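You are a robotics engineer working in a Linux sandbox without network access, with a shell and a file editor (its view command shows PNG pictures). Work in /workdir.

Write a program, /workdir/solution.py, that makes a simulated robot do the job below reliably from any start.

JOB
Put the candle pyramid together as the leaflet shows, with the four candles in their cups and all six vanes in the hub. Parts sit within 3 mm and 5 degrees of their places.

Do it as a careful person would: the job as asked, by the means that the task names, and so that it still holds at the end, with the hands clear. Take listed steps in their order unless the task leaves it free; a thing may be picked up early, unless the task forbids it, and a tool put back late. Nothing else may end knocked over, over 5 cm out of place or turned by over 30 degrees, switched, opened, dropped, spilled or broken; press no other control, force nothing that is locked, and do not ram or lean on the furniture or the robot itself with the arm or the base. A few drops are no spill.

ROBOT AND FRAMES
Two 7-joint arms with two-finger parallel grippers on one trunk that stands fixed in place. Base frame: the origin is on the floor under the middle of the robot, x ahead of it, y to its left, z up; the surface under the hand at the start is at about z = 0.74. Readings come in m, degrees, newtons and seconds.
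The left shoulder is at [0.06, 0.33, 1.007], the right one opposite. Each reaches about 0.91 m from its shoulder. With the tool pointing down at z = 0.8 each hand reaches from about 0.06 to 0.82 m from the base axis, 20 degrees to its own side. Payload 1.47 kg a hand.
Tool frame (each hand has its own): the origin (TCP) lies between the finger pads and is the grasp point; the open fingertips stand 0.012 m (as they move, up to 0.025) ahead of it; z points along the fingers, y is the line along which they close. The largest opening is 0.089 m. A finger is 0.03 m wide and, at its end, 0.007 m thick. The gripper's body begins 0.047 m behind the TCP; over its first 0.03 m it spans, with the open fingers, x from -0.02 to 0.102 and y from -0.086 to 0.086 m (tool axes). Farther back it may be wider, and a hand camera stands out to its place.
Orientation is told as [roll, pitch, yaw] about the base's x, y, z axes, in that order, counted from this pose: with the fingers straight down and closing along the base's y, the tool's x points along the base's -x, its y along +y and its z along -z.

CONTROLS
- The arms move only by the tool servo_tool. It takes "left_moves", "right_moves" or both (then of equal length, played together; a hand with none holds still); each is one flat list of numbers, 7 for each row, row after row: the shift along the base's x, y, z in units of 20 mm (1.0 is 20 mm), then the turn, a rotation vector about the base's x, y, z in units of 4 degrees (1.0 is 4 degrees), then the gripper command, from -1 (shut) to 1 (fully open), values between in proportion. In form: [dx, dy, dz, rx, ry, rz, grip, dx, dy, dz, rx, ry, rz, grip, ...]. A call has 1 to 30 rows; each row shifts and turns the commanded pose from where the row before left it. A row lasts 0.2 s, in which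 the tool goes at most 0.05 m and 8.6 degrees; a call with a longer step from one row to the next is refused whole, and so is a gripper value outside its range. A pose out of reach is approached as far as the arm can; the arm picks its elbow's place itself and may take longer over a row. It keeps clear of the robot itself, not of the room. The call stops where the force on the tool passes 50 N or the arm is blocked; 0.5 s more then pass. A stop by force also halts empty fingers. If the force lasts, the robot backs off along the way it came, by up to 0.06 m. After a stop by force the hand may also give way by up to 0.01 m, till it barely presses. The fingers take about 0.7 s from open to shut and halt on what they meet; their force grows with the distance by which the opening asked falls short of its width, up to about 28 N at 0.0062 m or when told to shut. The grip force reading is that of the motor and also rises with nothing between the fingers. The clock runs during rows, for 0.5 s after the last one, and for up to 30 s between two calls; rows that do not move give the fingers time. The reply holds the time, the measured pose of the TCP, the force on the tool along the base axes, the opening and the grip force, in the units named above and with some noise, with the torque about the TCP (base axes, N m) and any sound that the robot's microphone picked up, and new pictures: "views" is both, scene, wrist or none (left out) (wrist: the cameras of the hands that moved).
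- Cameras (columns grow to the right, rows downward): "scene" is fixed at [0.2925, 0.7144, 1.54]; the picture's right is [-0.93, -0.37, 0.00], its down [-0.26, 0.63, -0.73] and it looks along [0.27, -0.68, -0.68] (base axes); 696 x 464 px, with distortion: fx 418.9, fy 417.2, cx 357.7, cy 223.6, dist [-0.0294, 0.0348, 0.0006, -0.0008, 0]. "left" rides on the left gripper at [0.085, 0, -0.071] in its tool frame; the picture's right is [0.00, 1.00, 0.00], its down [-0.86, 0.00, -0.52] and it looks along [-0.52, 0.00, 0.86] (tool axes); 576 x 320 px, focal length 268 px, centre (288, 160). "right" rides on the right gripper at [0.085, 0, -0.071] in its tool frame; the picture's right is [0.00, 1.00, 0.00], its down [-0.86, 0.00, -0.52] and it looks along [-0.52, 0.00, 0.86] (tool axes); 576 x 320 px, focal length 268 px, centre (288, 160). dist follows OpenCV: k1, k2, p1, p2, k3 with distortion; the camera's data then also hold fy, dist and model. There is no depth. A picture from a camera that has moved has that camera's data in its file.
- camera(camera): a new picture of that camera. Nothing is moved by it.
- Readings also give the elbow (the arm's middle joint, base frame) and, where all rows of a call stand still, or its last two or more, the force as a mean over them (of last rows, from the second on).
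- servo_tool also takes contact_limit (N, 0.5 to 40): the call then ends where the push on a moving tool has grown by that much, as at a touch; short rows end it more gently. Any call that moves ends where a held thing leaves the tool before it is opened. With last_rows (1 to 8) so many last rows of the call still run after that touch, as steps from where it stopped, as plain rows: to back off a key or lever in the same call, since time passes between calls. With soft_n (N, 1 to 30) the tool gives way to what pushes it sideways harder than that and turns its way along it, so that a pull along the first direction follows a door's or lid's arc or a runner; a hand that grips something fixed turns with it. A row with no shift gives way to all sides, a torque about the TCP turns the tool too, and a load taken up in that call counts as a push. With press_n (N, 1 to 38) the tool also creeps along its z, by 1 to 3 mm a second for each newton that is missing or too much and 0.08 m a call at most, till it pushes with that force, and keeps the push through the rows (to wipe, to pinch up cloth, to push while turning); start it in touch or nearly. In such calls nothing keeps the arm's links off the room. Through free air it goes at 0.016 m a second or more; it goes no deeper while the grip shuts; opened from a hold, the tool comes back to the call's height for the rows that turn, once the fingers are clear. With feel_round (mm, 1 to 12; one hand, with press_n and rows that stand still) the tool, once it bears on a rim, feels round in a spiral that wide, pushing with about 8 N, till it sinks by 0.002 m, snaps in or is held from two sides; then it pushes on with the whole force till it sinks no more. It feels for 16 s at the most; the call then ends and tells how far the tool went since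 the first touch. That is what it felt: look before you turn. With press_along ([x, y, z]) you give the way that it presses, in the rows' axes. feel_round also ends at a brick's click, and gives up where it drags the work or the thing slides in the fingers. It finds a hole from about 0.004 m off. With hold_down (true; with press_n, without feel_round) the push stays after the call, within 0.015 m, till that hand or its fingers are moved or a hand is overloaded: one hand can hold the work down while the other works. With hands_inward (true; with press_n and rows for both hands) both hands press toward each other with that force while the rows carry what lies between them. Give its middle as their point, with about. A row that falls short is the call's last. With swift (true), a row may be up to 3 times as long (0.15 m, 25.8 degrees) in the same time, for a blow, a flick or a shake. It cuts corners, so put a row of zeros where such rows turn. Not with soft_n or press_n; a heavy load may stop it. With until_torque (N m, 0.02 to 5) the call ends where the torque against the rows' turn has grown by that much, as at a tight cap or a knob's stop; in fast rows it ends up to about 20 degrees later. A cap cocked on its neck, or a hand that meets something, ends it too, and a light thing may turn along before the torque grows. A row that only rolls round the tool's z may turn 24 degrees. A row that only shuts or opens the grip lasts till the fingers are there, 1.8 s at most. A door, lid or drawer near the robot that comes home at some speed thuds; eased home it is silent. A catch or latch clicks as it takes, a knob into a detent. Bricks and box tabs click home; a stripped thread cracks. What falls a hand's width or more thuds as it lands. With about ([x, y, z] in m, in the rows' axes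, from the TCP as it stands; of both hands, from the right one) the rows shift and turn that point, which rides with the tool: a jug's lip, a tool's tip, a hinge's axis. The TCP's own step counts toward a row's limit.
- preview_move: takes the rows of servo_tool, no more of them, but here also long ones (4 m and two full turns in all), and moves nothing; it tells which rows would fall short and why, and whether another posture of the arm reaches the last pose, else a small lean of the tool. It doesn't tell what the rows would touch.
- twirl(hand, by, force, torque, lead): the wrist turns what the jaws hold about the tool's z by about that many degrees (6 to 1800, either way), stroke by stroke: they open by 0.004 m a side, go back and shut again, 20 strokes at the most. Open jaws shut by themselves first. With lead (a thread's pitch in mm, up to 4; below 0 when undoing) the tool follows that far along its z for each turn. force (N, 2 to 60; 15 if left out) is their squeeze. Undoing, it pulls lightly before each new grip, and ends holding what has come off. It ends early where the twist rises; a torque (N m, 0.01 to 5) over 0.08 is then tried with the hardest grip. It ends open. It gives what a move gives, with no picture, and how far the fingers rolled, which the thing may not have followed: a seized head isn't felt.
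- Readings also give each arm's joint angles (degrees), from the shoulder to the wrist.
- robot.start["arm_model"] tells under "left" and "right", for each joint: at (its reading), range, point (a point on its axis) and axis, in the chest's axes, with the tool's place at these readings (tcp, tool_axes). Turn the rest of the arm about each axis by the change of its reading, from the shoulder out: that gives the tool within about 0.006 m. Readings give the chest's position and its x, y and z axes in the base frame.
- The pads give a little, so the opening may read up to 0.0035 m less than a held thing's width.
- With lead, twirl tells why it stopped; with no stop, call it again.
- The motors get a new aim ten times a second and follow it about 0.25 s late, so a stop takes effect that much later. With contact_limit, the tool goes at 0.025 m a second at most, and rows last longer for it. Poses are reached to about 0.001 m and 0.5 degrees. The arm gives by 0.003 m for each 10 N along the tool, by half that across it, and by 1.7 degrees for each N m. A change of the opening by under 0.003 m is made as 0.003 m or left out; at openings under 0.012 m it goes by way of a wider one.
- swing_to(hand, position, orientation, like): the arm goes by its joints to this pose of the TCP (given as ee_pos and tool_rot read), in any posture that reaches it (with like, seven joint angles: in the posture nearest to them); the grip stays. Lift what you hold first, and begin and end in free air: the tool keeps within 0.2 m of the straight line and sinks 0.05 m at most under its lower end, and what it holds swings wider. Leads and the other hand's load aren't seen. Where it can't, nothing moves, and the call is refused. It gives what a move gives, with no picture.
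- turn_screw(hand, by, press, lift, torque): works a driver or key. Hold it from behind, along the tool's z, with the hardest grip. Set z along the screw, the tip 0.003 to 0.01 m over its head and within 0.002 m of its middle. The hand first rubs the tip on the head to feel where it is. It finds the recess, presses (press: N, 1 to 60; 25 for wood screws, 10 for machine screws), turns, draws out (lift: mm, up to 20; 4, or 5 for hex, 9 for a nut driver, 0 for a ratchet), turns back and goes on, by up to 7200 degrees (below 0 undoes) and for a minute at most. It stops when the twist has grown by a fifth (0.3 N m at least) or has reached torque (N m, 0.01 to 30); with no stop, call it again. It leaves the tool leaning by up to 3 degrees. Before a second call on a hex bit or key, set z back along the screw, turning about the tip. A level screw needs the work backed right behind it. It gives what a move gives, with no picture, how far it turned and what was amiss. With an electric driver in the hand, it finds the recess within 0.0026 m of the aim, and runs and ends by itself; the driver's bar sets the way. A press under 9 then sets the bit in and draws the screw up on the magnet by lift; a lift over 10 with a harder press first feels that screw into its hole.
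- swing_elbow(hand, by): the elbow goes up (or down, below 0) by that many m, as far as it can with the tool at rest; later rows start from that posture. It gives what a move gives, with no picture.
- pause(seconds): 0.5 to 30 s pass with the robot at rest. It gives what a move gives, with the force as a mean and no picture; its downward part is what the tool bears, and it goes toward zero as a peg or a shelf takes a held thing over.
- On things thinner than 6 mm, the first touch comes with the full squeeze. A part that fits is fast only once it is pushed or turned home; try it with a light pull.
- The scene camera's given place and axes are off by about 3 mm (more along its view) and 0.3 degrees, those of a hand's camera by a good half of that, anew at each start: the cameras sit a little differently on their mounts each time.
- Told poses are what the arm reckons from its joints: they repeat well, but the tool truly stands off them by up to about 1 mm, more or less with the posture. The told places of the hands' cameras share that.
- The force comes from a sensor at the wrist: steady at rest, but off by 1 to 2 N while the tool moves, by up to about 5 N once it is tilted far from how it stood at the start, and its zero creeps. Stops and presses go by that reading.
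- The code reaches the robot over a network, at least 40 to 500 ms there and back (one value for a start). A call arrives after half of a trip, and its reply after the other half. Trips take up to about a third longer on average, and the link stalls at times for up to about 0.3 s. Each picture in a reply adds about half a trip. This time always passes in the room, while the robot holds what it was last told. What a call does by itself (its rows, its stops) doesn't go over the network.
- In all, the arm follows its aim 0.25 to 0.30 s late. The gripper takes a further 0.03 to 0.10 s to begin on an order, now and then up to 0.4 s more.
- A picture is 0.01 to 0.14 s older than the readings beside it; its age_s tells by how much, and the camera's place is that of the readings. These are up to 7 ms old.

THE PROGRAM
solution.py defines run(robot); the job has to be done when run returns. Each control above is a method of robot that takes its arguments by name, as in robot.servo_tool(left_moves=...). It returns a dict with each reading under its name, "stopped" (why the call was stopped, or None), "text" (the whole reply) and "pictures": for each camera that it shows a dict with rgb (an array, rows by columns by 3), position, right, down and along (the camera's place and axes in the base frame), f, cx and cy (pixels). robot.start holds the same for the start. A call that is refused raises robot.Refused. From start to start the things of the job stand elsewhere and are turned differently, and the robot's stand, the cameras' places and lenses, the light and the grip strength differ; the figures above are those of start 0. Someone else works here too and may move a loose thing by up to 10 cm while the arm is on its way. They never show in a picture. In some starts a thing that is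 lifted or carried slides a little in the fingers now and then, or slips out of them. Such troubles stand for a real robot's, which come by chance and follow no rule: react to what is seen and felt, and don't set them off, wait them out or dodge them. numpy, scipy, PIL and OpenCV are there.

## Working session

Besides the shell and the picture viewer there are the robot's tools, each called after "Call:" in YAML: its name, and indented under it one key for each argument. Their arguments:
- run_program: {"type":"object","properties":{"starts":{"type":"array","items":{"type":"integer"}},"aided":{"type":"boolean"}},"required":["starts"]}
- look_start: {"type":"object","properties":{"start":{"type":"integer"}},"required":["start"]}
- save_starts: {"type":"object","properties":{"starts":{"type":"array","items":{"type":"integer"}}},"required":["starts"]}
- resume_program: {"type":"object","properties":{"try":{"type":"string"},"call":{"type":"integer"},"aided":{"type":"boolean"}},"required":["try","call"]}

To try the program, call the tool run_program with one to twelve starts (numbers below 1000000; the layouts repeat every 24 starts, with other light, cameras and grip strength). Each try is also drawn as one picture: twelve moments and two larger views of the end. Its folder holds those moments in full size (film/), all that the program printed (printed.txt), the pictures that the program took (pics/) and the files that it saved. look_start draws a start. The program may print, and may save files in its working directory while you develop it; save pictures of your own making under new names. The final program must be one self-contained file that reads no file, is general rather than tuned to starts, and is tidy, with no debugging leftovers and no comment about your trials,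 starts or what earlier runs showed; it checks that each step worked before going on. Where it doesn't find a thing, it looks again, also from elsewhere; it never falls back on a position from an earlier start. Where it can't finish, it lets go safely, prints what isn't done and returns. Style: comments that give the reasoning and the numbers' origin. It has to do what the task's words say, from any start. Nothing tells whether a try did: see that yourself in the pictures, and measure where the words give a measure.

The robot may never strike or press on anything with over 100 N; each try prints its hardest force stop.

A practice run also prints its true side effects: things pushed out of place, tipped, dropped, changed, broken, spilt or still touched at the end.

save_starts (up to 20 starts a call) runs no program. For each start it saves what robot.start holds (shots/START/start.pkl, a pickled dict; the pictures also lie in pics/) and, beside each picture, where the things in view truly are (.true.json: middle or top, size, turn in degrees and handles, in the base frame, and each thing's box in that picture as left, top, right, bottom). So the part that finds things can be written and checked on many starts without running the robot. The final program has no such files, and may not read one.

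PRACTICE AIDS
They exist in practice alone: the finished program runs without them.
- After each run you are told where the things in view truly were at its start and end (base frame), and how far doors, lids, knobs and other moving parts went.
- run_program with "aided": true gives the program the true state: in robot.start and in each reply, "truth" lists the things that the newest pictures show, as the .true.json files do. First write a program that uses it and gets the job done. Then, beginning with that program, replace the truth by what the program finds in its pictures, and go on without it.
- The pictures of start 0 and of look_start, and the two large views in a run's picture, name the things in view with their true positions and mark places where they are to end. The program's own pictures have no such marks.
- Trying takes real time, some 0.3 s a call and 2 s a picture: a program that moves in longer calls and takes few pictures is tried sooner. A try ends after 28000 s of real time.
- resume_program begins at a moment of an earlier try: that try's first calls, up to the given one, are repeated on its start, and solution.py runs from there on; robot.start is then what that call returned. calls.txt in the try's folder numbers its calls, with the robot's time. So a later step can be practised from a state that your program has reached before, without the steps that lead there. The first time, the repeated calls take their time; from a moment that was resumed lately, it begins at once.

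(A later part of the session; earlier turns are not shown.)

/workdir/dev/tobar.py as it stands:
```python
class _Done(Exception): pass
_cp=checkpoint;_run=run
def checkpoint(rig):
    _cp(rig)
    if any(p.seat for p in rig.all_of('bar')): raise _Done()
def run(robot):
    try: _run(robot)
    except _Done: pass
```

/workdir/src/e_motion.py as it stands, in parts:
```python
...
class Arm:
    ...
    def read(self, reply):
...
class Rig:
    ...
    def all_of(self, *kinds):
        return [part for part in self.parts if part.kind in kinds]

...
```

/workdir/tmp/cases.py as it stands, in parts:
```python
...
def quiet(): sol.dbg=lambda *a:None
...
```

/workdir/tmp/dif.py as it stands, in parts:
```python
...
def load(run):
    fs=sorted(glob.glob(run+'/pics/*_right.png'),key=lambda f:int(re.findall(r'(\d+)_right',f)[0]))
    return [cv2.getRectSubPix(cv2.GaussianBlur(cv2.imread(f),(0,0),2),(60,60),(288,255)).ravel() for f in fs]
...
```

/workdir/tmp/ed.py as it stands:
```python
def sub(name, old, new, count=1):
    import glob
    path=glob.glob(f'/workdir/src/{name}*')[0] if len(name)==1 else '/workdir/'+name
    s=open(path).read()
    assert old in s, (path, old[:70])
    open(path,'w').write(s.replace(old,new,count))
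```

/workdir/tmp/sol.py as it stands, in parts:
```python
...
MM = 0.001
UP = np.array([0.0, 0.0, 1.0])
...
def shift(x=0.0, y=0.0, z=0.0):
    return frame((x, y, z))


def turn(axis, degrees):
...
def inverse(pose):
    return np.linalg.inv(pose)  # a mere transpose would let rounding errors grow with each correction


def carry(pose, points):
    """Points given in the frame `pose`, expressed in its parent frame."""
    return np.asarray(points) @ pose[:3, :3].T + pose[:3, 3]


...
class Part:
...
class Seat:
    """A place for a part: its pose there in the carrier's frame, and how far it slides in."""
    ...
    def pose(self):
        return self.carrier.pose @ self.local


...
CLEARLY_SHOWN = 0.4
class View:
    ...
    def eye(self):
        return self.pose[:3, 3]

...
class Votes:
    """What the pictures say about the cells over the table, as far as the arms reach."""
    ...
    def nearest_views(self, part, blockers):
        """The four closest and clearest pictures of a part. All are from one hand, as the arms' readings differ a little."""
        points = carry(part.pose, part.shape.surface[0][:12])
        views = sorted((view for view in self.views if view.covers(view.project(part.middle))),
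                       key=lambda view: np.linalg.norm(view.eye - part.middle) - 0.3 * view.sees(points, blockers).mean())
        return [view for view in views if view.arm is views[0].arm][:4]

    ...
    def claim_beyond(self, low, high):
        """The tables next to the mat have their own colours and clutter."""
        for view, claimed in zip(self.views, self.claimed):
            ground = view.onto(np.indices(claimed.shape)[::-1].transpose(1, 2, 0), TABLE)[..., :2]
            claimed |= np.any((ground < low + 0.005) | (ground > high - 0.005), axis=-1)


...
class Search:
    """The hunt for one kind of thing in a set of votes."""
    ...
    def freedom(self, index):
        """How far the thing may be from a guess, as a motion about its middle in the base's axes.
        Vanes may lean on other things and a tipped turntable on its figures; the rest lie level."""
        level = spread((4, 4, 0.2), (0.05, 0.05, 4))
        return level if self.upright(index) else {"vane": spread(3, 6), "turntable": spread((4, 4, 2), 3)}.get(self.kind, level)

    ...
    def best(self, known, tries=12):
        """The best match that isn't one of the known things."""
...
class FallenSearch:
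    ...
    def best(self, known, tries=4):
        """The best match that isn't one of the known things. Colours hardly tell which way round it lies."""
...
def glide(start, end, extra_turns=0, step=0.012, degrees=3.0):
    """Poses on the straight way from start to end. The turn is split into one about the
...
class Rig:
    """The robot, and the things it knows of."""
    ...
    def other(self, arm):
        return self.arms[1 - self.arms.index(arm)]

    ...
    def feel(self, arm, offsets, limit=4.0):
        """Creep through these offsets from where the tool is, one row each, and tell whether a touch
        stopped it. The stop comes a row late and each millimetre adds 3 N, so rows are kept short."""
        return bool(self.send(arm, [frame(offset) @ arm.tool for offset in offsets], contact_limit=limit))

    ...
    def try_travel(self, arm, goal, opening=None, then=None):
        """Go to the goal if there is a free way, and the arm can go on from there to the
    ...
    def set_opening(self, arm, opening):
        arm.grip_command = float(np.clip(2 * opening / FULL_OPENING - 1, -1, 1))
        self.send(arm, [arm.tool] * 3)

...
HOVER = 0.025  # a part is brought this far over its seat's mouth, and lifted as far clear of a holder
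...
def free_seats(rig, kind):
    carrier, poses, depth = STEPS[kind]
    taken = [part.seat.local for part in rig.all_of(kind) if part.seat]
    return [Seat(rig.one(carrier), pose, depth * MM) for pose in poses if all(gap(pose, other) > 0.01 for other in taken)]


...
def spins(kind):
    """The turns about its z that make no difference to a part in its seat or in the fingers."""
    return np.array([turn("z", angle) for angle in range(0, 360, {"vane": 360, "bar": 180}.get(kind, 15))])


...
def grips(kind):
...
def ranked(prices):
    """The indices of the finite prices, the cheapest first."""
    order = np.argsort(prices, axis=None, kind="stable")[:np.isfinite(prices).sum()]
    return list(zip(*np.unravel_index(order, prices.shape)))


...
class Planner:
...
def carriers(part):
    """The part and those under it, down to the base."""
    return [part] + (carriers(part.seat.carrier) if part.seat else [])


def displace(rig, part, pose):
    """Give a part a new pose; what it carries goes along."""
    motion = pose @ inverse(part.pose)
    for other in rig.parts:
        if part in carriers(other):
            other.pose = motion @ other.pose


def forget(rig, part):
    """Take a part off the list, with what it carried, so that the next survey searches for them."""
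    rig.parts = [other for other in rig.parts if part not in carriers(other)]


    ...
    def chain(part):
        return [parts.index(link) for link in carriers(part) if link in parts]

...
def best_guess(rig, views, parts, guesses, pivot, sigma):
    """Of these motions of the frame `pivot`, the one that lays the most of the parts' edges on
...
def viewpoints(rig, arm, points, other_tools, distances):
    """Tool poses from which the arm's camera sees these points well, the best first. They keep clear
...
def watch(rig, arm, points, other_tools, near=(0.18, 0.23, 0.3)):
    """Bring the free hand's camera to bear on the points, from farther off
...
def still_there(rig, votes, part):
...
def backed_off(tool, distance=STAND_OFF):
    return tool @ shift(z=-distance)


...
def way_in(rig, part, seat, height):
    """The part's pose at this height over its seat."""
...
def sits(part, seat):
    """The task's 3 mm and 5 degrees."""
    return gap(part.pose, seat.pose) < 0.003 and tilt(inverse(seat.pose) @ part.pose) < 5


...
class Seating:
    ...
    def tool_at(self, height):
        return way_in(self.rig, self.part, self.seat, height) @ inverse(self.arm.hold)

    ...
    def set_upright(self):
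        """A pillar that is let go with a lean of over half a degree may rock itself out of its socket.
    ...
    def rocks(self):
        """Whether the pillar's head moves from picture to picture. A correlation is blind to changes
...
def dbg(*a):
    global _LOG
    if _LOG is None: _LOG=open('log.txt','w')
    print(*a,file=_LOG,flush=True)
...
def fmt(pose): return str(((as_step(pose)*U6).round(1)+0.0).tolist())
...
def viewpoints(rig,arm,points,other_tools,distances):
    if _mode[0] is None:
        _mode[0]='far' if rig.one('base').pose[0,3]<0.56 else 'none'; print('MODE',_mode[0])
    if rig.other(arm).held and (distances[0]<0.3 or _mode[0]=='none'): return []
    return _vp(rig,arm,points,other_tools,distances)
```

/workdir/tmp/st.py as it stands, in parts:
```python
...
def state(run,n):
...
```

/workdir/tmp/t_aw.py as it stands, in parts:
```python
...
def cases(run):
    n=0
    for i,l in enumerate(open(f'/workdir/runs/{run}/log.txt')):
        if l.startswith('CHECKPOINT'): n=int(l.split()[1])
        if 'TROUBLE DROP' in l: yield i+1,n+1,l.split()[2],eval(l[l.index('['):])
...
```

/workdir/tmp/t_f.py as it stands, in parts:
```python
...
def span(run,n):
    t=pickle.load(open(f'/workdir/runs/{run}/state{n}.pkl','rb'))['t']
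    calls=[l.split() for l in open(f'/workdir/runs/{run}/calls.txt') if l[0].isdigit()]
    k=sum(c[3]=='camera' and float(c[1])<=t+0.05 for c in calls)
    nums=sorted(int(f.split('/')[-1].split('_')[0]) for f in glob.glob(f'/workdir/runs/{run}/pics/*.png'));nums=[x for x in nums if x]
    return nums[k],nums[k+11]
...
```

```bash
cd /workdir && ls -t tmp/*.py | head -30 | tr '\n' ' '; grep -l "state%d\|state.*pkl" tmp/*.py | tr '\n' ' '; ls runs/046_start5042/pics | head -5; cat runs/046_start5042/pics/$(ls runs/046_start5042/pics | grep json | head -3 | tail -1) | head -c 600; sed -n 1,110p src/c_vision.py
```

```text
tmp/sol.py tmp/nv.py tmp/final_055.py tmp/dif.py tmp/final_048.py tmp/before.py tmp/final_047.py tmp/t_meet.py tmp/t_36.py tmp/t_26b.py tmp/t_26.py tmp/final_043.py tmp/t_p.py tmp/final_036.py tmp/t_all.py tmp/t_e2.py tmp/t_e3.py tmp/t_ee.py tmp/t_aw.py tmp/t_neg.py tmp/t_f.py tmp/cases.py tmp/final_032.py tmp/t_sv.py tmp/x.py tmp/final_029.py tmp/t_w.py tmp/t_lab.py tmp/t_probe.py tmp/t_seat.py tmp/cand_021.py tmp/cand_022.py tmp/good_019.py tmp/mk_routes.py tmp/nv.py tmp/sol.py tmp/sol_old.py tmp/st.py tmp/t_f.py 000_left.json
000_left.png
000_right.json
000_right.png
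000_scene.json
{"position": [0.0377, 1.0806, 1.6427], "right": [-0.838, -0.5457, 0.0], "down": [-0.3032, 0.4656, -0.8314], "along": [0.4537, -0.6967, -0.5556], "f": 616.0, "cx": 357.7, "cy": 223.6, "fy": 613.5, "dist": [-0.0294, 0.0348, 0.0006, -0.0008, 0], "model": "radial", "age_s": 0.064}

# ---------------------------------------------------------------------------
# Pictures, and fitting a shape's edges to them.
# ---------------------------------------------------------------------------

COLOURS = ["unseen", "other", "mat", "fir", "red", "white", "dark", "light"]  # brass counts as light wood
# A share of a part's edges. Shadow and blur hide up to half of them; grain and clutter mimic under a third.
CLEARLY_SHOWN = 0.4


class View:
    """A hand camera's picture, with where the camera, its own fingers and the other hand stood."""

    def __init__(self, picture, arm, other):
        axes = np.column_stack([picture["right"], picture["down"], picture["along"]])
        self.told = frame(picture["position"], Rotation.from_matrix(axes).as_matrix())
        self.pose = self.told @ arm.mount
        self.arm, self.tool, self.opening = arm, arm.tool, arm.opening
        self.hands = arm.outline[:1] + other.outline
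        self.focal = picture["f"]
        self.centre = np.array([picture["cx"], picture["cy"]]) - 0.5  # as an array index
        self.rgb = np.asarray(picture["rgb"])
        self.size = np.array(self.rgb.shape[1::-1])

    @property
    def eye(self):
        return self.pose[:3, 3]

    @property
    def projection(self):
        """The 3 x 4 matrix that takes points of the room to pixels."""
        return np.c_[self.focal * np.eye(3, 2), [*self.centre, 1]] @ inverse(self.pose)[:3]

    def project(self, points):
        local = (points - self.eye) @ self.pose[:3, :3]
        return self.centre + self.focal * local[..., :2] / np.maximum(local[..., 2:], 1e-3)

    def covers(self, pixels, border=2):
        return np.all((pixels >= border) & (pixels <= self.size - 1 - border), axis=-1)

    def onto(self, pixels, height):
        """Where the sight lines of these pixels meet the level plane at this height."""
        flat = (np.asarray(pixels, float) - self.centre) / self.focal
        sight = np.concatenate([flat, np.ones_like(flat[..., :1])], axis=-1) @ self.pose[:3, :3].T
        return self.eye + sight * (height - self.eye[2]) / np.minimum(sight[..., 2:], -1e-3)

    def sees(self, points, blockers, fingers=True):
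        """Which points lie in the picture with no (shape, pose) and no hand in front of them."""
        seen = self.covers(self.project(points))
        for shape, pose in self.hands[0 if fingers else 1:] + list(blockers):
            back = inverse(pose)
            seen[seen] = ~shape.hides(carry(back, points[seen]), carry(back, self.eye))
        return seen

    def edges_of(self, shape, pose, blockers, fingers=True):
        """The shape's visible edge points and directions, in its own frame."""
        eye = carry(inverse(pose), self.eye)
        points, tangents = shape.contour(eye)
        ends = points + (points - eye) * bool(shape.plain)  # on an outline, the sight line goes on past the body
        seen = ~shape.hides(ends, eye)
        seen[seen] = self.sees(carry(pose, points[seen]), blockers, fingers)
        return points[seen], tangents[seen]

    def silhouette(self, solids, pose, border):
        """The pixels that these solids cover, and a border round them."""
        mask = np.zeros(self.rgb.shape[:2], np.uint8)
        for solid in solids:
            corners = carry(pose, solid.corners)
            corners = corners[(corners - self.eye) @ self.pose[:3, 2] > 0.01]
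            if len(corners) > 2:
                cv2.fillConvexPoly(mask, cv2.convexHull(self.project(corners).round().astype(np.int32)), 1)
        return cv2.dilate(mask, cv2.getStructuringElement(cv2.MORPH_ELLIPSE, (2 * border + 1,) * 2)) > 0

    def colours(self):
        """Each pixel's index in COLOURS. Taken as log ratios to the mat's green, the colours
        hardly change with light and camera; the limits lie midway between the measured ones."""
        logs = np.log(cv2.GaussianBlur(np.float32(self.rgb), (0, 0), 0.7) + 6)
        tones = np.stack([logs[..., 0] - logs[..., 1], logs[..., 2] - logs[..., 1], logs[..., 1]])
        greenish = (tones[0] < -0.12) & (tones[0] > -0.5) & (tones[1] < 0.12) & (tones[2] > 3.8)
        mat = np.median(tones[:, greenish], axis=1) if greenish.mean() > 0.02 else np.array([-0.21, -0.16, 4.76])
        red, blue, bright = tones - mat[:, None, None]
        tests = {"fir": red < -0.2, "mat": (red < 0.12) & (bright > -1), "red": (red > 0.75) & (blue > -0.5),
                 "dark": (red > 0.3) & (blue - 0.25 * bright > -0.13), "other": bright < -1,
                 "white": (red < 0.31) & (blue > -0.03), "light": red > 0.15}
        return np.select(list(tests.values()), [COLOURS.index(name) for name in tests], 1).astype(np.uint8)

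    def labels(self):
        """The colours, with what the hands cover marked as unseen."""
        return self.colours * ~np.any([self.silhouette(shape.solids, pose, 4) for shape, pose in self.hands], axis=0)

    def steps_across(self, pixels, normals, reach, colour=None):
        """Colour steps along each normal: their offsets in pixels and how likely each is an edge.
        With a colour, only the steps near the border of that colour count."""
        def sampled(image, aside=0):
            at = ((pixels + aside * normals[:, ::-1] * (1, -1))[:, None] + offsets[:, None] * normals[:, None]).astype(np.float32)
            return cv2.remap(np.float32(image), at[..., 0], at[..., 1], cv2.INTER_CUBIC, borderMode=cv2.BORDER_REPLICATE)

        offsets = np.arange(-reach - 2, reach + 2.1, 0.5)
        profile = sum(sampled(self.rgb, aside) for aside in (-1, 0, 1)) / 3  # averaging along the edge calms the grain
        slope = np.linalg.norm(ndimage.gaussian_filter1d(profile, 1.2, axis=1, order=1, mode="nearest"), axis=2) * 2
        if colour:
            inside = sampled(self.colours == COLOURS.index(colour))
            border = np.abs(ndimage.gaussian_filter1d(inside, 2.5, axis=1, order=1, mode="nearest")) * 2
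            # That border also counts as a step of 30 grey levels, for where both sides are dark.
            slope = np.hypot(slope * np.minimum(10 * border, 1), 30 * border)
        before, here, after = slope[:, :-2], slope[:, 1:-1], slope[:, 2:]
        peak = (here > before) & (here >= after)
```

```bash
cd /workdir && cat tmp/t_f.py; echo ------; cat tmp/nv.py; echo -----; cat tmp/st.py; grep -n "def fit_pose" -A14 src/c_vision.py; sed -n 1,50p src/b_parts.py
```

```text
from cases import *
def span(run,n):
    t=pickle.load(open(f'/workdir/runs/{run}/state{n}.pkl','rb'))['t']
    calls=[l.split() for l in open(f'/workdir/runs/{run}/calls.txt') if l[0].isdigit()]
    k=sum(c[3]=='camera' and float(c[1])<=t+0.05 for c in calls)
    nums=sorted(int(f.split('/')[-1].split('_')[0]) for f in glob.glob(f'/workdir/runs/{run}/pics/*.png'));nums=[x for x in nums if x]
    return nums[k],nums[k+11]
if __name__=='__main__':
  loud()
  for run,n in (('031_start54',26),('031_start48',17)):
    t=time.process_time();rig=state(run,n);print(span(run,n));replay(rig,run,span(run,n));print('cpu',time.process_time()-t,rss())
  run='032_start2021';replay(unpack(run,pickle.load(open('/workdir/tmp/c2021.pkl','rb'))),run,(222,260))
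------
import sys,pickle,types,numpy as np,os
sys.path.insert(0,'/workdir/tmp'); os.chdir('/workdir/tmp')
import sol as S
S.dbg=lambda *a: print(*a)
for st,state,kind in (('057_start8016','056_start8016/state3.pkl','tree'),('058_start8017','056_start8017/state6.pkl','bar')):
    start=pickle.load(open(f'../runs/{st}/start.pkl','rb')); d=pickle.load(open('../runs/'+state,'rb'))
    rig=S.Rig(types.SimpleNamespace(start=start))
    rig.parts=[S.Part(k,p) for k,p,_ in d['parts']]
    for p,(_,_,s) in zip(rig.parts,d['parts']):
        if s: p.seat=S.Seat(rig.parts[s[0]],s[1],s[2])
    arm,w=rig.arms; part=rig.one(kind); seat=S.free_seats(rig,kind)[0]
    part.pose=S.way_in(rig,part,seat,seat.depth+S.HOVER); arm.held=part; arm.hold=S.inverse(arm.tool)@part.pose
    home=seat.pose@S.inverse(arm.hold)
    stations=[arm.tool,*S.glide(arm.tool,home,step=0.02),*S.glide(home,S.backed_off(home),step=0.025)]
    marks=S.carriers(seat.carrier)+[p for p in rig.all_of(*S.Seating.LANDMARKS.get(kind,())) if p.seat]
    edges=np.vstack([S.carry(p.pose,np.vstack([p.shape.points,p.shape.surface[0][:200]])) for p in [part]+marks])
    pts=edges[np.argsort(np.linalg.norm(edges-S.carry(seat.pose,(0,0,seat.depth+0.01)),axis=1))[:240:2]]
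    for dist in ((0.18,0.23,0.3),(0.35,0.4,0.46)):
        v=S.viewpoints(rig,w,pts,stations,dist)
        if len(v): print('   best eye',((v[0]@S.CAMERA)[:3,3]-pts.mean(0)).round(2),'closing',arm.tool[:3,1].round(2))
-----
import sys,pickle,json,glob
sys.path.insert(0,'/workdir/tmp')
from sol import *
class Fake: pass
def state(run,n):
    s=int(run.split('start')[1])%24
    r=Fake();r.start=pickle.load(open(f'/workdir/shots/{s}/start.pkl','rb'))
    S=pickle.load(open(f'/workdir/runs/{run}/state{n}.pkl','rb'))
    rig=Rig(r);rig.mat=S['mat'];rig.parts=[Part(k,p) for k,p,_ in S['parts']]
    for part,(_,_,seat) in zip(rig.parts,S['parts']):
        if seat: part.seat=Seat(rig.parts[seat[0]],*seat[1:])
    for i,a in enumerate(rig.arms):
        a.mount=S['mounts'][i];a.opening=(S['grips'][i]+1)/2*FULL_OPENING;a.tool=S['tools'][i] if 'tools' in S else a.rest
    return rig
def tool_of(js):
    d=json.load(open(js));cam=frame(d['position'],Rotation.from_matrix(np.column_stack([d['right'],d['down'],d['along']])).as_matrix())
    C=CAMERA.copy();C[:3,:3]=Rotation.from_matrix(C[:3,:3]).as_matrix()
    return cam@inverse(C)
180:def fit_pose(shape, prior, views, sigma, about, blockers, reach):
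181-    """Fit one shape, which is within `sigma` of `prior` as a motion of the frame `about`."""
182-    within = inverse(about) @ prior
183-
184-    def place(step):
185-        return about @ nudge(step) @ within
186-
187-    fit = fit_edges([Sighting(view, shape, place, blockers) for view in views], sigma, reach)
188-    fit.pose = place(fit.unknowns)
189-    return fit
190-
191-
192-def fit_mount(views, base=None):
193-    """Where one hand's camera truly sits: from its own fingers and, for the
194-    turn, from the base lying level on the table. Corrects the views."""


# ---------------------------------------------------------------------------
# The kit. All measures (mm) were taken from close-up pictures of the parts.
# Each part's frame has z up along its axis and its origin at its foot.
# ---------------------------------------------------------------------------

SOCKETS = [(-78, 0), (78, 0)]
CUPS = [(-51.1, -65.35), (-51.1, 65.35), (51.1, -65.35), (51.1, 65.35)]
BASE_TOP, SOCKET_TOP, CUP_TOP, BEARING_TOP = 24, 41.3, 38, 47
SHAFT_LENGTH, DISC_BOTTOM, DISC_TOP, COLLAR_TOP = 217, 26, 32, 54
PILLAR_LENGTH, PILLAR_TENON = 159, 16
HUB_TOP, HUB_BORE, SLOT_RADIUS = 21.7, 38, 31.2
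VANE_TENON = 15
BLADE = shift(z=12 * MM) @ turn("x", 28.3)  # the blade's plane in the vane's frame
HOLDER_TOP, LEAFLET_DEPTH = 20, 192
SLOT = np.array([(-6.1, -4.1, 0), (6.1, -4.1, 0), (6.1, 4.1, 0), (-6.1, 4.1, 0)])  # for a vane's tenon
RACK_SLOTS = np.array([(-6, y, HOLDER_TOP) for y in range(-130, 131, 52)])


def base_shape():
    shape = Shape("dark").turned([(105, 0), (105, 17), (101, BASE_TOP)], edges=False)
    shape.ring(101, BASE_TOP).ring(105, 17)
    for at in SOCKETS:
        shape.turned([(12.75, BASE_TOP), (12.75, SOCKET_TOP)], at)
        shape.ring(12.75, SOCKET_TOP, at).ring(5.2, SOCKET_TOP, at).ring(12.75, BASE_TOP, at)
    shape.paint("light").turned([(7.8, BASE_TOP), (7.8, BEARING_TOP)]).ring(7.8, BEARING_TOP).ring(4.5, BEARING_TOP)
    for at in CUPS:
        shape.turned([(9.3, BASE_TOP), (9.3, CUP_TOP)], at)
        shape.ring(9.3, CUP_TOP, at).ring(8.2, CUP_TOP, at).ring(15.65, 24.8, at)
    return shape


def turntable_shape():
    shape = Shape("white").turned([(52, DISC_BOTTOM), (52, DISC_TOP)]).ring(52, DISC_BOTTOM).ring(52, DISC_TOP)
    shape.paint(None).turned([(1.5, 0), (3, 2), (3, DISC_BOTTOM)])
    shape.turned([(9, DISC_TOP), (9, COLLAR_TOP)]).ring(9, DISC_TOP).ring(9, COLLAR_TOP)
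    shape.turned([(3, COLLAR_TOP), (3, SHAFT_LENGTH - 2), (1.5, SHAFT_LENGTH)])
    return shape.ring(1.5, SHAFT_LENGTH)


def tree_shape():
    shape = Shape("fir", 1.5).ring(3.7, 75)
    for profile in ([(24, 0), (24, 9.5), (16.5, 19.8)], [(20, 19.8), (20, 29), (13.5, 38.7)],
                    [(16, 38.7), (16, 47), (11, 56.6)], [(12, 56.6), (12, 65.5), (6.3, 75)]):
        shape.turned(profile).ring(*profile[0])
    return shape


def pillar_shape():
```

```bash
cd /workdir && cat tmp/cases.py tmp/t_sv.py | head -70; grep -h "try base" runs/054_start8100/log.txt runs/054_start8105/log.txt runs/059_start8040/log.txt | head -12
```

```text
import sys,os
sys.path.insert(0,'/workdir/tmp')
from t_sv import *
os.chdir('/tmp')
def quiet(): sol.dbg=lambda *a:None
def loud(): sol.dbg=lambda *a: None if a[0].strip().startswith(('fit',)) or 'sup' in a[0] else print(*a)
def pack(rig): return dict(parts=[(p.kind,p.pose,p.seat and (rig.parts.index(p.seat.carrier),p.seat.local,p.seat.depth)) for p in rig.parts],mat=rig.mat,mounts=[a.mount for a in rig.arms])
def unpack(run,S):
    rig=new_rig(run);rig.mat=S['mat'];rig.parts=[Part(k,p) for k,p,_ in S['parts']];rig.room_made=True
    for part,(_,_,seat) in zip(rig.parts,S['parts']):
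        if seat: part.seat=Seat(rig.parts[seat[0]],*seat[1:])
    for a,m in zip(rig.arms,S['mounts']): a.mount=m
    return rig
if __name__=='__main__':
    run='032_start2021';rig=new_rig(run);quiet();replay(rig,run,(15,56))
    for kind,i in (('turntable',0),('tree',0),('pillar',None)):
        seats=free_seats(rig,kind);s=seats[0] if i==0 else min(seats,key=lambda s:s.pose[1,3])
        p=rig.one(kind);p.seat=s;p.pose=s.pose
    rig.parts.remove([p for p in rig.all_of('pillar') if not p.seat][0])
    pickle.dump(pack(rig),open('/workdir/tmp/c2021.pkl','wb'))
    loud();replay(rig,run,(222,260))
import sys,resource,time
sys.path.insert(0,'/workdir/tmp')
from st import *
import sol
from PIL import Image
def rss(): return resource.getrusage(resource.RUSAGE_SELF).ru_maxrss//1024
def new_rig(run):
    r=Fake();r.start=pickle.load(open(f"/workdir/shots/{int(run.split('start')[1])%24}/start.pkl",'rb'));rig=Rig(r)
    for a in rig.arms: a.tool=a.rest
    return rig
def load(rig,run,lo,hi):
    by={a:[] for a in rig.arms}
    for f in sorted(glob.glob(f'/workdir/runs/{run}/pics/*t.json'),key=lambda f:int(f.split('/')[-1].split('_')[0])):
        n,name=f.split('/')[-1][:-5].split('_')
        if lo<=int(n)<=hi:
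            a=rig.arms[name=='left'];d=json.load(open(f));d['rgb']=np.array(Image.open(f[:-4]+'png').convert('RGB'))
            a.tool=tool_of(f);a.opening=FULL_OPENING;v=View(d,a,rig.other(a));a.tool=a.rest;v.number=int(n);v.truth=[];by[a].append(v)
    return {a:v for a,v in by.items() if v}
def replay(rig,run,*spans):
    spans=list(spans)
    class Out(Exception): pass
    def lo(rig,spots):
        if not spans: raise Out
        return load(rig,run,*spans.pop(0))
    sol.look_over=lo
    try: survey(rig)
    except Out: print('   (wants another look)')
if __name__=='__main__':
    import os;os.chdir('/tmp')
    run=sys.argv[1];rig=new_rig(run);print('rss',rss())
    sol.dbg=lambda *a: None if a[0].strip().startswith(('try','fit')) and '-v' not in sys.argv else print(*a)
    for s in sys.argv[2:]:
        if s[0]=='-': continue
        t=time.process_time();replay(rig,run,*[tuple(map(int,x.split('-'))) for x in s.split(',')]);print('rss',rss(),'cpu %.1f'%(time.process_time()-t))
      try base 0 0.75 0.70 0.69 [ 0.545 -0.011  0.764] -93 0
      try base 0 0.74 0.70 0.69 [ 0.544 -0.012  0.764] 87 0
      try base 0 0.41 0.40 0.16 [ 0.486 -0.602  0.764] 48 0
      try base 0 0.38 0.40 0.16 [ 0.487 -0.61   0.764] 48 0
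      try base 0 0.38 0.37 0.16 [ 0.662 -0.602  0.764] 52 0
      try base 0 0.38 0.39 0.17 [ 0.461 -0.606  0.764] 55 0
      try base 0 0.38 0.37 0.14 [ 0.636 -0.61   0.764] 59 0
      try base 0 0.37 0.36 0.16 [ 0.554 -0.602  0.764] 52 0
      try base 0 0.37 0.37 0.14 [ 0.521 -0.61   0.764] 44 0
      try base 0 0.36 0.38 0.14 [ 0.643 -0.61   0.764] 63 0
      try base 0 0.35 0.28 0.18 [ 0.622 -0.797  0.764] -45 0
      try base 0 0.35 0.35 0.15 [ 0.55  -0.595  0.764] 127 0
```

```bash
cd /workdir && cp -r src tmp/src_066_before && cat tmp/ed.py && python3 - <<'E'
import sys; sys.path.insert(0,'tmp')
from ed import sub
sub('g','''def survey(rig):
''','''def find_base(rig, votes):
    """Search for a base that has been moved. What it carries hides much of it, so their colours are slid along with its own."""
    base, guesses = rig.one("base"), []
    built = [part for part in rig.all_of("base", "turntable", "tree", "pillar", "candle") if base in carriers(part)]
    searches = {kind: Search(votes, kind) for kind in {part.kind for part in built}}
    slides = np.array([shift(x, y) for x, y in itertools.product(np.arange(-0.132, 0.133, 0.006), repeat=2)])
    for angle in range(-90, 90, 6):  # half a turn makes no difference to it
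        motions = slides @ turn("z", angle)
        scores = sum(searches[part.kind].scores(0, base.pose @ motions @ inverse(base.pose) @ part.pose) for part in built)
        guesses.append((scores.max(), motions[scores.argmax()]))
    guesses = [motion for _, motion in sorted(guesses, key=lambda guess: -guess[0])[:8]]
    views = votes.nearest_views(Part("base", base.pose @ guesses[0]), [])
    displace(rig, base, best_guess(rig, views, built, [np.eye(4)] + guesses, base.pose, searches["base"].freedom(0)) @ base.pose)


def survey(rig):
''')
sub('g','''        for base in rig.all_of("base"):
            if not still_there(rig, votes, base):
                found = Search(votes, "base").best([])
                if found.quality > 0.7:
                    displace(rig, base, max(found.part.pose @ spins("bar"), key=lambda pose: pose[:3, 0] @ base.pose[:3, 0]))
''','''        if not all(still_there(rig, votes, base) for base in rig.all_of("base")):
            find_base(rig, votes)
''')
E
python3 build.py && cat > tmp/t_base.py <<'E'
from t_f import *
import re
quiet(); sol.fitted=lambda *a:None
def surveys(run):
    L=open(f'/workdir/runs/{run}/log.txt').read().split('\n'); out=[]
    for i,l in enumerate(L):
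        if l.startswith('TROUBLE'):
            m=re.match(r'CHECKPOINT (\d+) seated (\d+)',L[i+1])
            if m and os.path.exists(f'/workdir/runs/{run}/state{m.group(1)}.pkl'): out.append((int(m.group(1)),int(m.group(2))))
    return out
rnd=np.random.default_rng(1)
for run in sys.argv[1:]:
  for n,seated in surveys(run)[:4]:
    for one in (0,1):
        try: rig=state(run,n); by=load(rig,run,*span(run,n))
        except Exception as e: print(run,n,'skip',repr(e)[:50]); break
        base=rig.one('base'); true=base.pose.copy()
        views=by[rig.arms[rnd.integers(2)]] if one else sum(by.values(),[])
        votes=Votes(views); votes.claim_beyond(*rig.mat)
        a=rnd.uniform(0,6.28); d=rnd.choice((0.015,0.05,0.1))
        displace(rig,base,true@shift(d*np.cos(a),d*np.sin(a))@turn('z',rnd.uniform(-30,30)))
        t=time.process_time(); was=still_there(rig,votes,base); find_base(rig,votes); e=fmt(inverse(true)@base.pose)
        print(run,n,'seated',seated,'views',len(views),d,was,e,still_there(rig,votes,base),'%.1fs'%(time.process_time()-t),flush=True)
E
cd tmp; nproc; for g in "046_start5036 046_start5042" "044_start5013 059_start8041" "031_start53" "031_start55 031_start49"; do (python3 t_base.py $g > "/tmp/tb_${g// /_}.txt" 2>&1 &) ; done; sleep 200; cat /tmp/tb_*.txt
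```

```text
def sub(name, old, new, count=1):
    import glob
    path=glob.glob(f'/workdir/src/{name}*')[0] if len(name)==1 else '/workdir/'+name
    s=open(path).read()
    assert old in s, (path, old[:70])
    open(path,'w').write(s.replace(old,new,count))
2
031_start53 5 seated 2 views 12 0.1 False [0.8, -0.3, -0.6, 0.0, 0.0, -0.2] True 7.7s
031_start53 5 seated 2 views 6 0.015 False [0.8, -0.2, -0.7, 0.0, 0.0, -0.2] True 6.6s
031_start53 7 seated 3 views 12 0.015 False [0.9, -0.2, -1.3, 0.0, -0.1, 0.2] True 9.7s
031_start53 7 seated 3 views 6 0.05 False [0.7, -0.1, -0.8, 0.0, -0.1, 0.2] True 8.6s
031_start53 10 seated 5 views 12 0.1 False [-0.1, -1.0, -0.4, 0.0, 0.0, -0.2] True 11.5s
031_start53 10 seated 5 views 6 0.015 False [0.0, -1.4, 0.3, 0.0, 0.0, -0.1] True 10.7s
031_start53 12 seated 6 views 12 0.05 False [0.2, -0.2, -0.7, 0.0, 0.0, -0.1] True 13.1s
031_start53 12 seated 6 views 6 0.015 False [0.4, -0.2, -1.3, 0.1, 0.0, -0.1] True 12.5s
031_start55 7 seated 4 views 12 0.1 False [0.0, -0.2, 0.4, 0.0, -0.1, -0.1] True 13.3s
031_start55 7 seated 4 views 6 0.015 False [0.1, 0.3, -0.4, 0.0, 0.0, -0.1] True 10.5s
031_start55 10 seated 6 views 12 0.015 False [-0.1, 0.1, -0.1, 0.1, 0.0, 0.0] True 13.0s
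031_start55 10 seated 6 views 6 0.05 False [-0.3, 0.4, -0.2, 0.1, 0.0, 0.1] True 11.1s
031_start55 13 seated 8 views 12 0.1 False [0.1, -0.1, -0.5, 0.1, 0.0, -0.1] True 14.5s
031_start55 13 seated 8 views 6 0.015 False [0.1, -0.1, -0.3, 0.1, 0.0, -0.1] True 14.6s
031_start49 6 seated 3 views 12 0.05 False [0.0, -0.9, -0.4, -0.1, -0.2, 0.0] True 9.2s
031_start49 6 seated 3 views 6 0.015 False [0.2, -2.5, -1.0, -0.2, -0.1, 0.1] True 7.9s
031_start49 8 seated 4 views 12 0.015 False [0.3, -0.1, 1.1, -0.1, -0.1, 0.0] True 12.3s
044_start5013 2 seated 0 views 12 0.1 False [0.1, 0.1, -0.1, 0.0, 0.1, 0.0] True 3.4s
044_start5013 2 seated 0 views 6 0.015 False [0.8, -0.2, -0.5, 0.0, 0.1, 0.0] True 2.1s
059_start8041 12 seated 9 views 12 0.015 False [0.3, -0.7, -0.4, 0.0, 0.0, 0.2] True 16.4s
059_start8041 12 seated 9 views 6 0.05 False [1.2, -0.8, -1.3, -0.1, 0.0, 0.0] True 13.5s
059_start8041 19 seated 15 views 12 0.1 False [-0.9, -2.1, 1.1, -0.1, 0.1, 0.3] True 15.4s
059_start8041 19 seated 15 views 6 0.015 False [-0.9, -2.1, 0.8, 0.0, 0.0, 0.3] True 14.5s
059_start8041 20 seated 15 views 12 0.05 False [-0.3, -0.1, 0.1, 0.0, 0.0, 0.1] True 14.9s
059_start8041 20 seated 15 views 6 0.015 False [0.4, -0.1, 0.3, 0.0, 0.1, -0.1] True 13.8s
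046_start5036 2 seated 0 views 12 0.1 False [-0.2, 0.1, -0.1, -0.1, 0.1, 0.0] True 3.1s
046_start5036 2 seated 0 views 6 0.015 False [0.7, -0.1, 0.5, -0.1, 0.1, 0.0] True 2.2s
046_start5036 5 seated 1 views 12 0.015 False [0.7, 0.2, 0.1, 0.1, 0.0, 0.0] True 3.9s
046_start5036 5 seated 1 views 6 0.05 False [0.8, 0.1, -0.1, 0.0, 0.0, 0.0] True 3.5s
046_start5036 20 seated 15 views 12 0.1 False [-0.1, 0.3, 0.2, 0.0, -0.1, 0.2] True 15.5s
046_start5036 20 seated 15 views 6 0.015 False [-0.3, 0.3, 0.0, 0.0, 0.0, 0.1] True 14.2s
046_start5036 21 seated 15 views 12 0.05 False [-0.9, 0.5, -0.8, 0.0, 0.0, 0.1] True 14.9s
046_start5036 21 seated 15 views 6 0.015 False [-0.2, 0.2, -0.4, 0.0, 0.0, 0.1] True 13.8s
046_start5042 12 seated 9 views 12 0.015 False [-0.4, 0.2, -0.3, 0.0, 0.1, 0.0] True 15.6s
046_start5042 12 seated 9 views 6 0.015 False [0.9, -1.4, 0.6, -0.1, 0.0, -0.1] True 13.6s
```

```bash
cd /workdir && python3 - <<'E'
import sys; sys.path.insert(0,'tmp')
from ed import sub
sub('g','''searches["base"].freedom(0)) @ base.pose)
''','''searches["base"].freedom(0)) @ base.pose)
    if built == [base] and not still_there(rig, votes, base):
        forget(rig, base)
''')
sub('g','''def watch(rig, arm, points, other_tools, near=(0.18, 0.23, 0.3)):''','''def watch(rig, arm, points, other_tools, near=NEARBY):''')
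sub('g','''    for distances in (near, (0.35, 0.4, 0.46)):''','''    for distances in (near, FARTHER_OFF):''')
sub('g','''# How loosely a seated part''','''NEARBY, FARTHER_OFF = (0.18, 0.23, 0.3), (0.35, 0.4, 0.46)  # distances to watch from; a pixel is 1 mm at 0.27 m
# How loosely a seated part''')
sub('h','''def go_to_seat(rig, arm):
    """Bring the held part over the handiest free seat."""
''','''def stations(rig, arm, seat):
    """The tool's poses from over a seat, down into it and back out along the fingers."""
    over, home = (way_in(rig, arm.held, seat, height) @ inverse(arm.hold) for height in (seat.depth + HOVER, 0))
    return [over, *glide(over, home, step=0.02), *glide(home, backed_off(home), step=0.025)]


def go_to_seat(rig, arm):
    """Bring the held part over the handiest free seat, if possible so that the other hand has room to watch from nearby."""
''')
sub('h','''    for s, t in ranked(prices)[:6]:
        seat = replace(seats[s], local=seats[s].local @ spins(part.kind)[t])
        hovering = way_in(rig, part, seat, seat.depth + HOVER)
        if rig.try_travel(arm, hovering @ inverse(arm.hold), then=seat.pose @ inverse(arm.hold)):
            return seat
''','''    choices = [replace(seats[s], local=seats[s].local @ spins(part.kind)[t]) for s, t in ranked(prices)[:10]]
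    in_sight = (seat for seat in choices if len(viewpoints(
        rig, rig.other(arm), carry(seat.pose, [(0, 0, seat.depth + 0.01)]), stations(rig, arm, seat), NEARBY)) > 2)
    for seat in itertools.chain(itertools.islice(in_sight, 3), choices[:6]):
        if seat is not choices[0]: dbg("   OTHER SEAT", [seat is choice for choice in choices].index(True))  #D
        if rig.try_travel(arm, stations(rig, arm, seat)[0], then=seat.pose @ inverse(arm.hold)):
            return seat
''')
sub('h','''        home = self.tool_at(0)
        stations = [arm.tool, *glide(arm.tool, home, step=0.02), *glide(home, backed_off(home), step=0.025)]
        self.eyes = [arm] + [watcher] * watch(rig, watcher, round_mouth, stations)
''','''        self.eyes = [arm] + [watcher] * watch(rig, watcher, round_mouth, stations(rig, arm, seat))
        self.unloaded = arm.force[2]
''')
sub('h','''        unloaded = self.arm.force[2]
''','''        self.unloaded = self.arm.force[2]
''')
sub('h','''< unloaded + 1:''','''< self.unloaded + 1:''')
sub('h','''        for _ in range(3):
            stance =''','''        for _ in range(5):
            stance =''')
sub('h','''    def bring_to_rest(self):
        """Watch the pillar while the open fingers are still round it, and take it again if it rocks."""
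        for _ in range(4):
            self.set_upright()
            self.arm.held = None
            self.rig.set_opening(self.arm, self.arm.grip.release)
''','''    def ease_open(self):
        """Stand the pillar on its shoulder with about 1 N, then slacken the fingers and
        open them by their smallest step, so that they steady it while it settles."""
        for _ in range(6):
            self.rig.feel(self.arm, [-UP * 0.3 * MM, -UP * 0.6 * MM])
            if self.arm.force[2] > self.unloaded + 1:
                break
        self.arm.held = None
        for opening in (self.arm.grip.width + 0.2 * MM, self.arm.grip.width + 3.3 * MM, self.arm.grip.release):
            self.rig.set_opening(self.arm, opening)

    def bring_to_rest(self):
        """Watch the pillar while the open fingers are still round it, and take it again if it rocks."""
        for _ in range(4):
            self.set_upright()
            self.ease_open()
''')
sub('h','''        return (support is None or support > CLEARLY_SHOWN) and sits(self.part, self.seat)''',
'''        # A pillar stands free and shows two thirds of its edges; one that has tipped in its socket, under half.
        least = 0.55 if self.part.kind == "pillar" else CLEARLY_SHOWN
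        return (support is None or support > least) and sits(self.part, self.seat)''')
E
python3 build.py && cat > tmp/nv2.py <<'E'
import sys,pickle,types,numpy as np,os,time
sys.path.insert(0,'/workdir/tmp'); os.chdir('/workdir/tmp')
import sol as S
S.dbg=lambda *a: print(*a)
for st,state,kind in (('057_start8016','056_start8016/state3.pkl','tree'),('058_start8017','056_start8017/state6.pkl','bar')):
    start=pickle.load(open(f'../runs/{st}/start.pkl','rb')); d=pickle.load(open('../runs/'+state,'rb'))
    rig=S.Rig(types.SimpleNamespace(start=start))
    rig.parts=[S.Part(k,p) for k,p,_ in d['parts']]
    for p,(_,_,s) in zip(rig.parts,d['parts']):
        if s: p.seat=S.Seat(rig.parts[s[0]],s[1],s[2])
    arm,w=rig.arms; part=rig.one(kind); seat=S.free_seats(rig,kind)[0]
    part.pose=S.way_in(rig,part,seat,seat.depth+S.HOVER); arm.held=part; arm.hold=S.inverse(arm.tool)@part.pose; arm.grip=S.grips(kind)[0]
    rig.try_travel=lambda arm,goal,**k: print('travel',S.fmt(S.inverse(arm.tool)@goal)) or True
    t=time.process_time(); S.go_to_seat(rig,arm); print('cpu',time.process_time()-t)
E
python3 tmp/nv2.py
```

```text
   VIEWPOINTS 80 (0.18, 0.23, 0.3) tree
travel [-7.9, 1.9, 7.9, -126.8, 1.5, -127.8]
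cpu 0.299293684
   VIEWPOINTS none [123, 4, 1, 1, 1, 0] [544.5, -71.6, 1038.1, 116.8, 121.1, -15.2] 0.0242
   VIEWPOINTS 63 (0.18, 0.23, 0.3) bar
   OTHER SEAT 1
travel [-90.2, -0.9, 24.0, -46.3, 1.0, -173.9]
cpu 0.24218797000000003
```

```bash
cd /workdir && python3 build.py dev/tobar.py && python3 -c "import ast;ast.parse(open('solution.py').read())"
```

```text
(no output)
```

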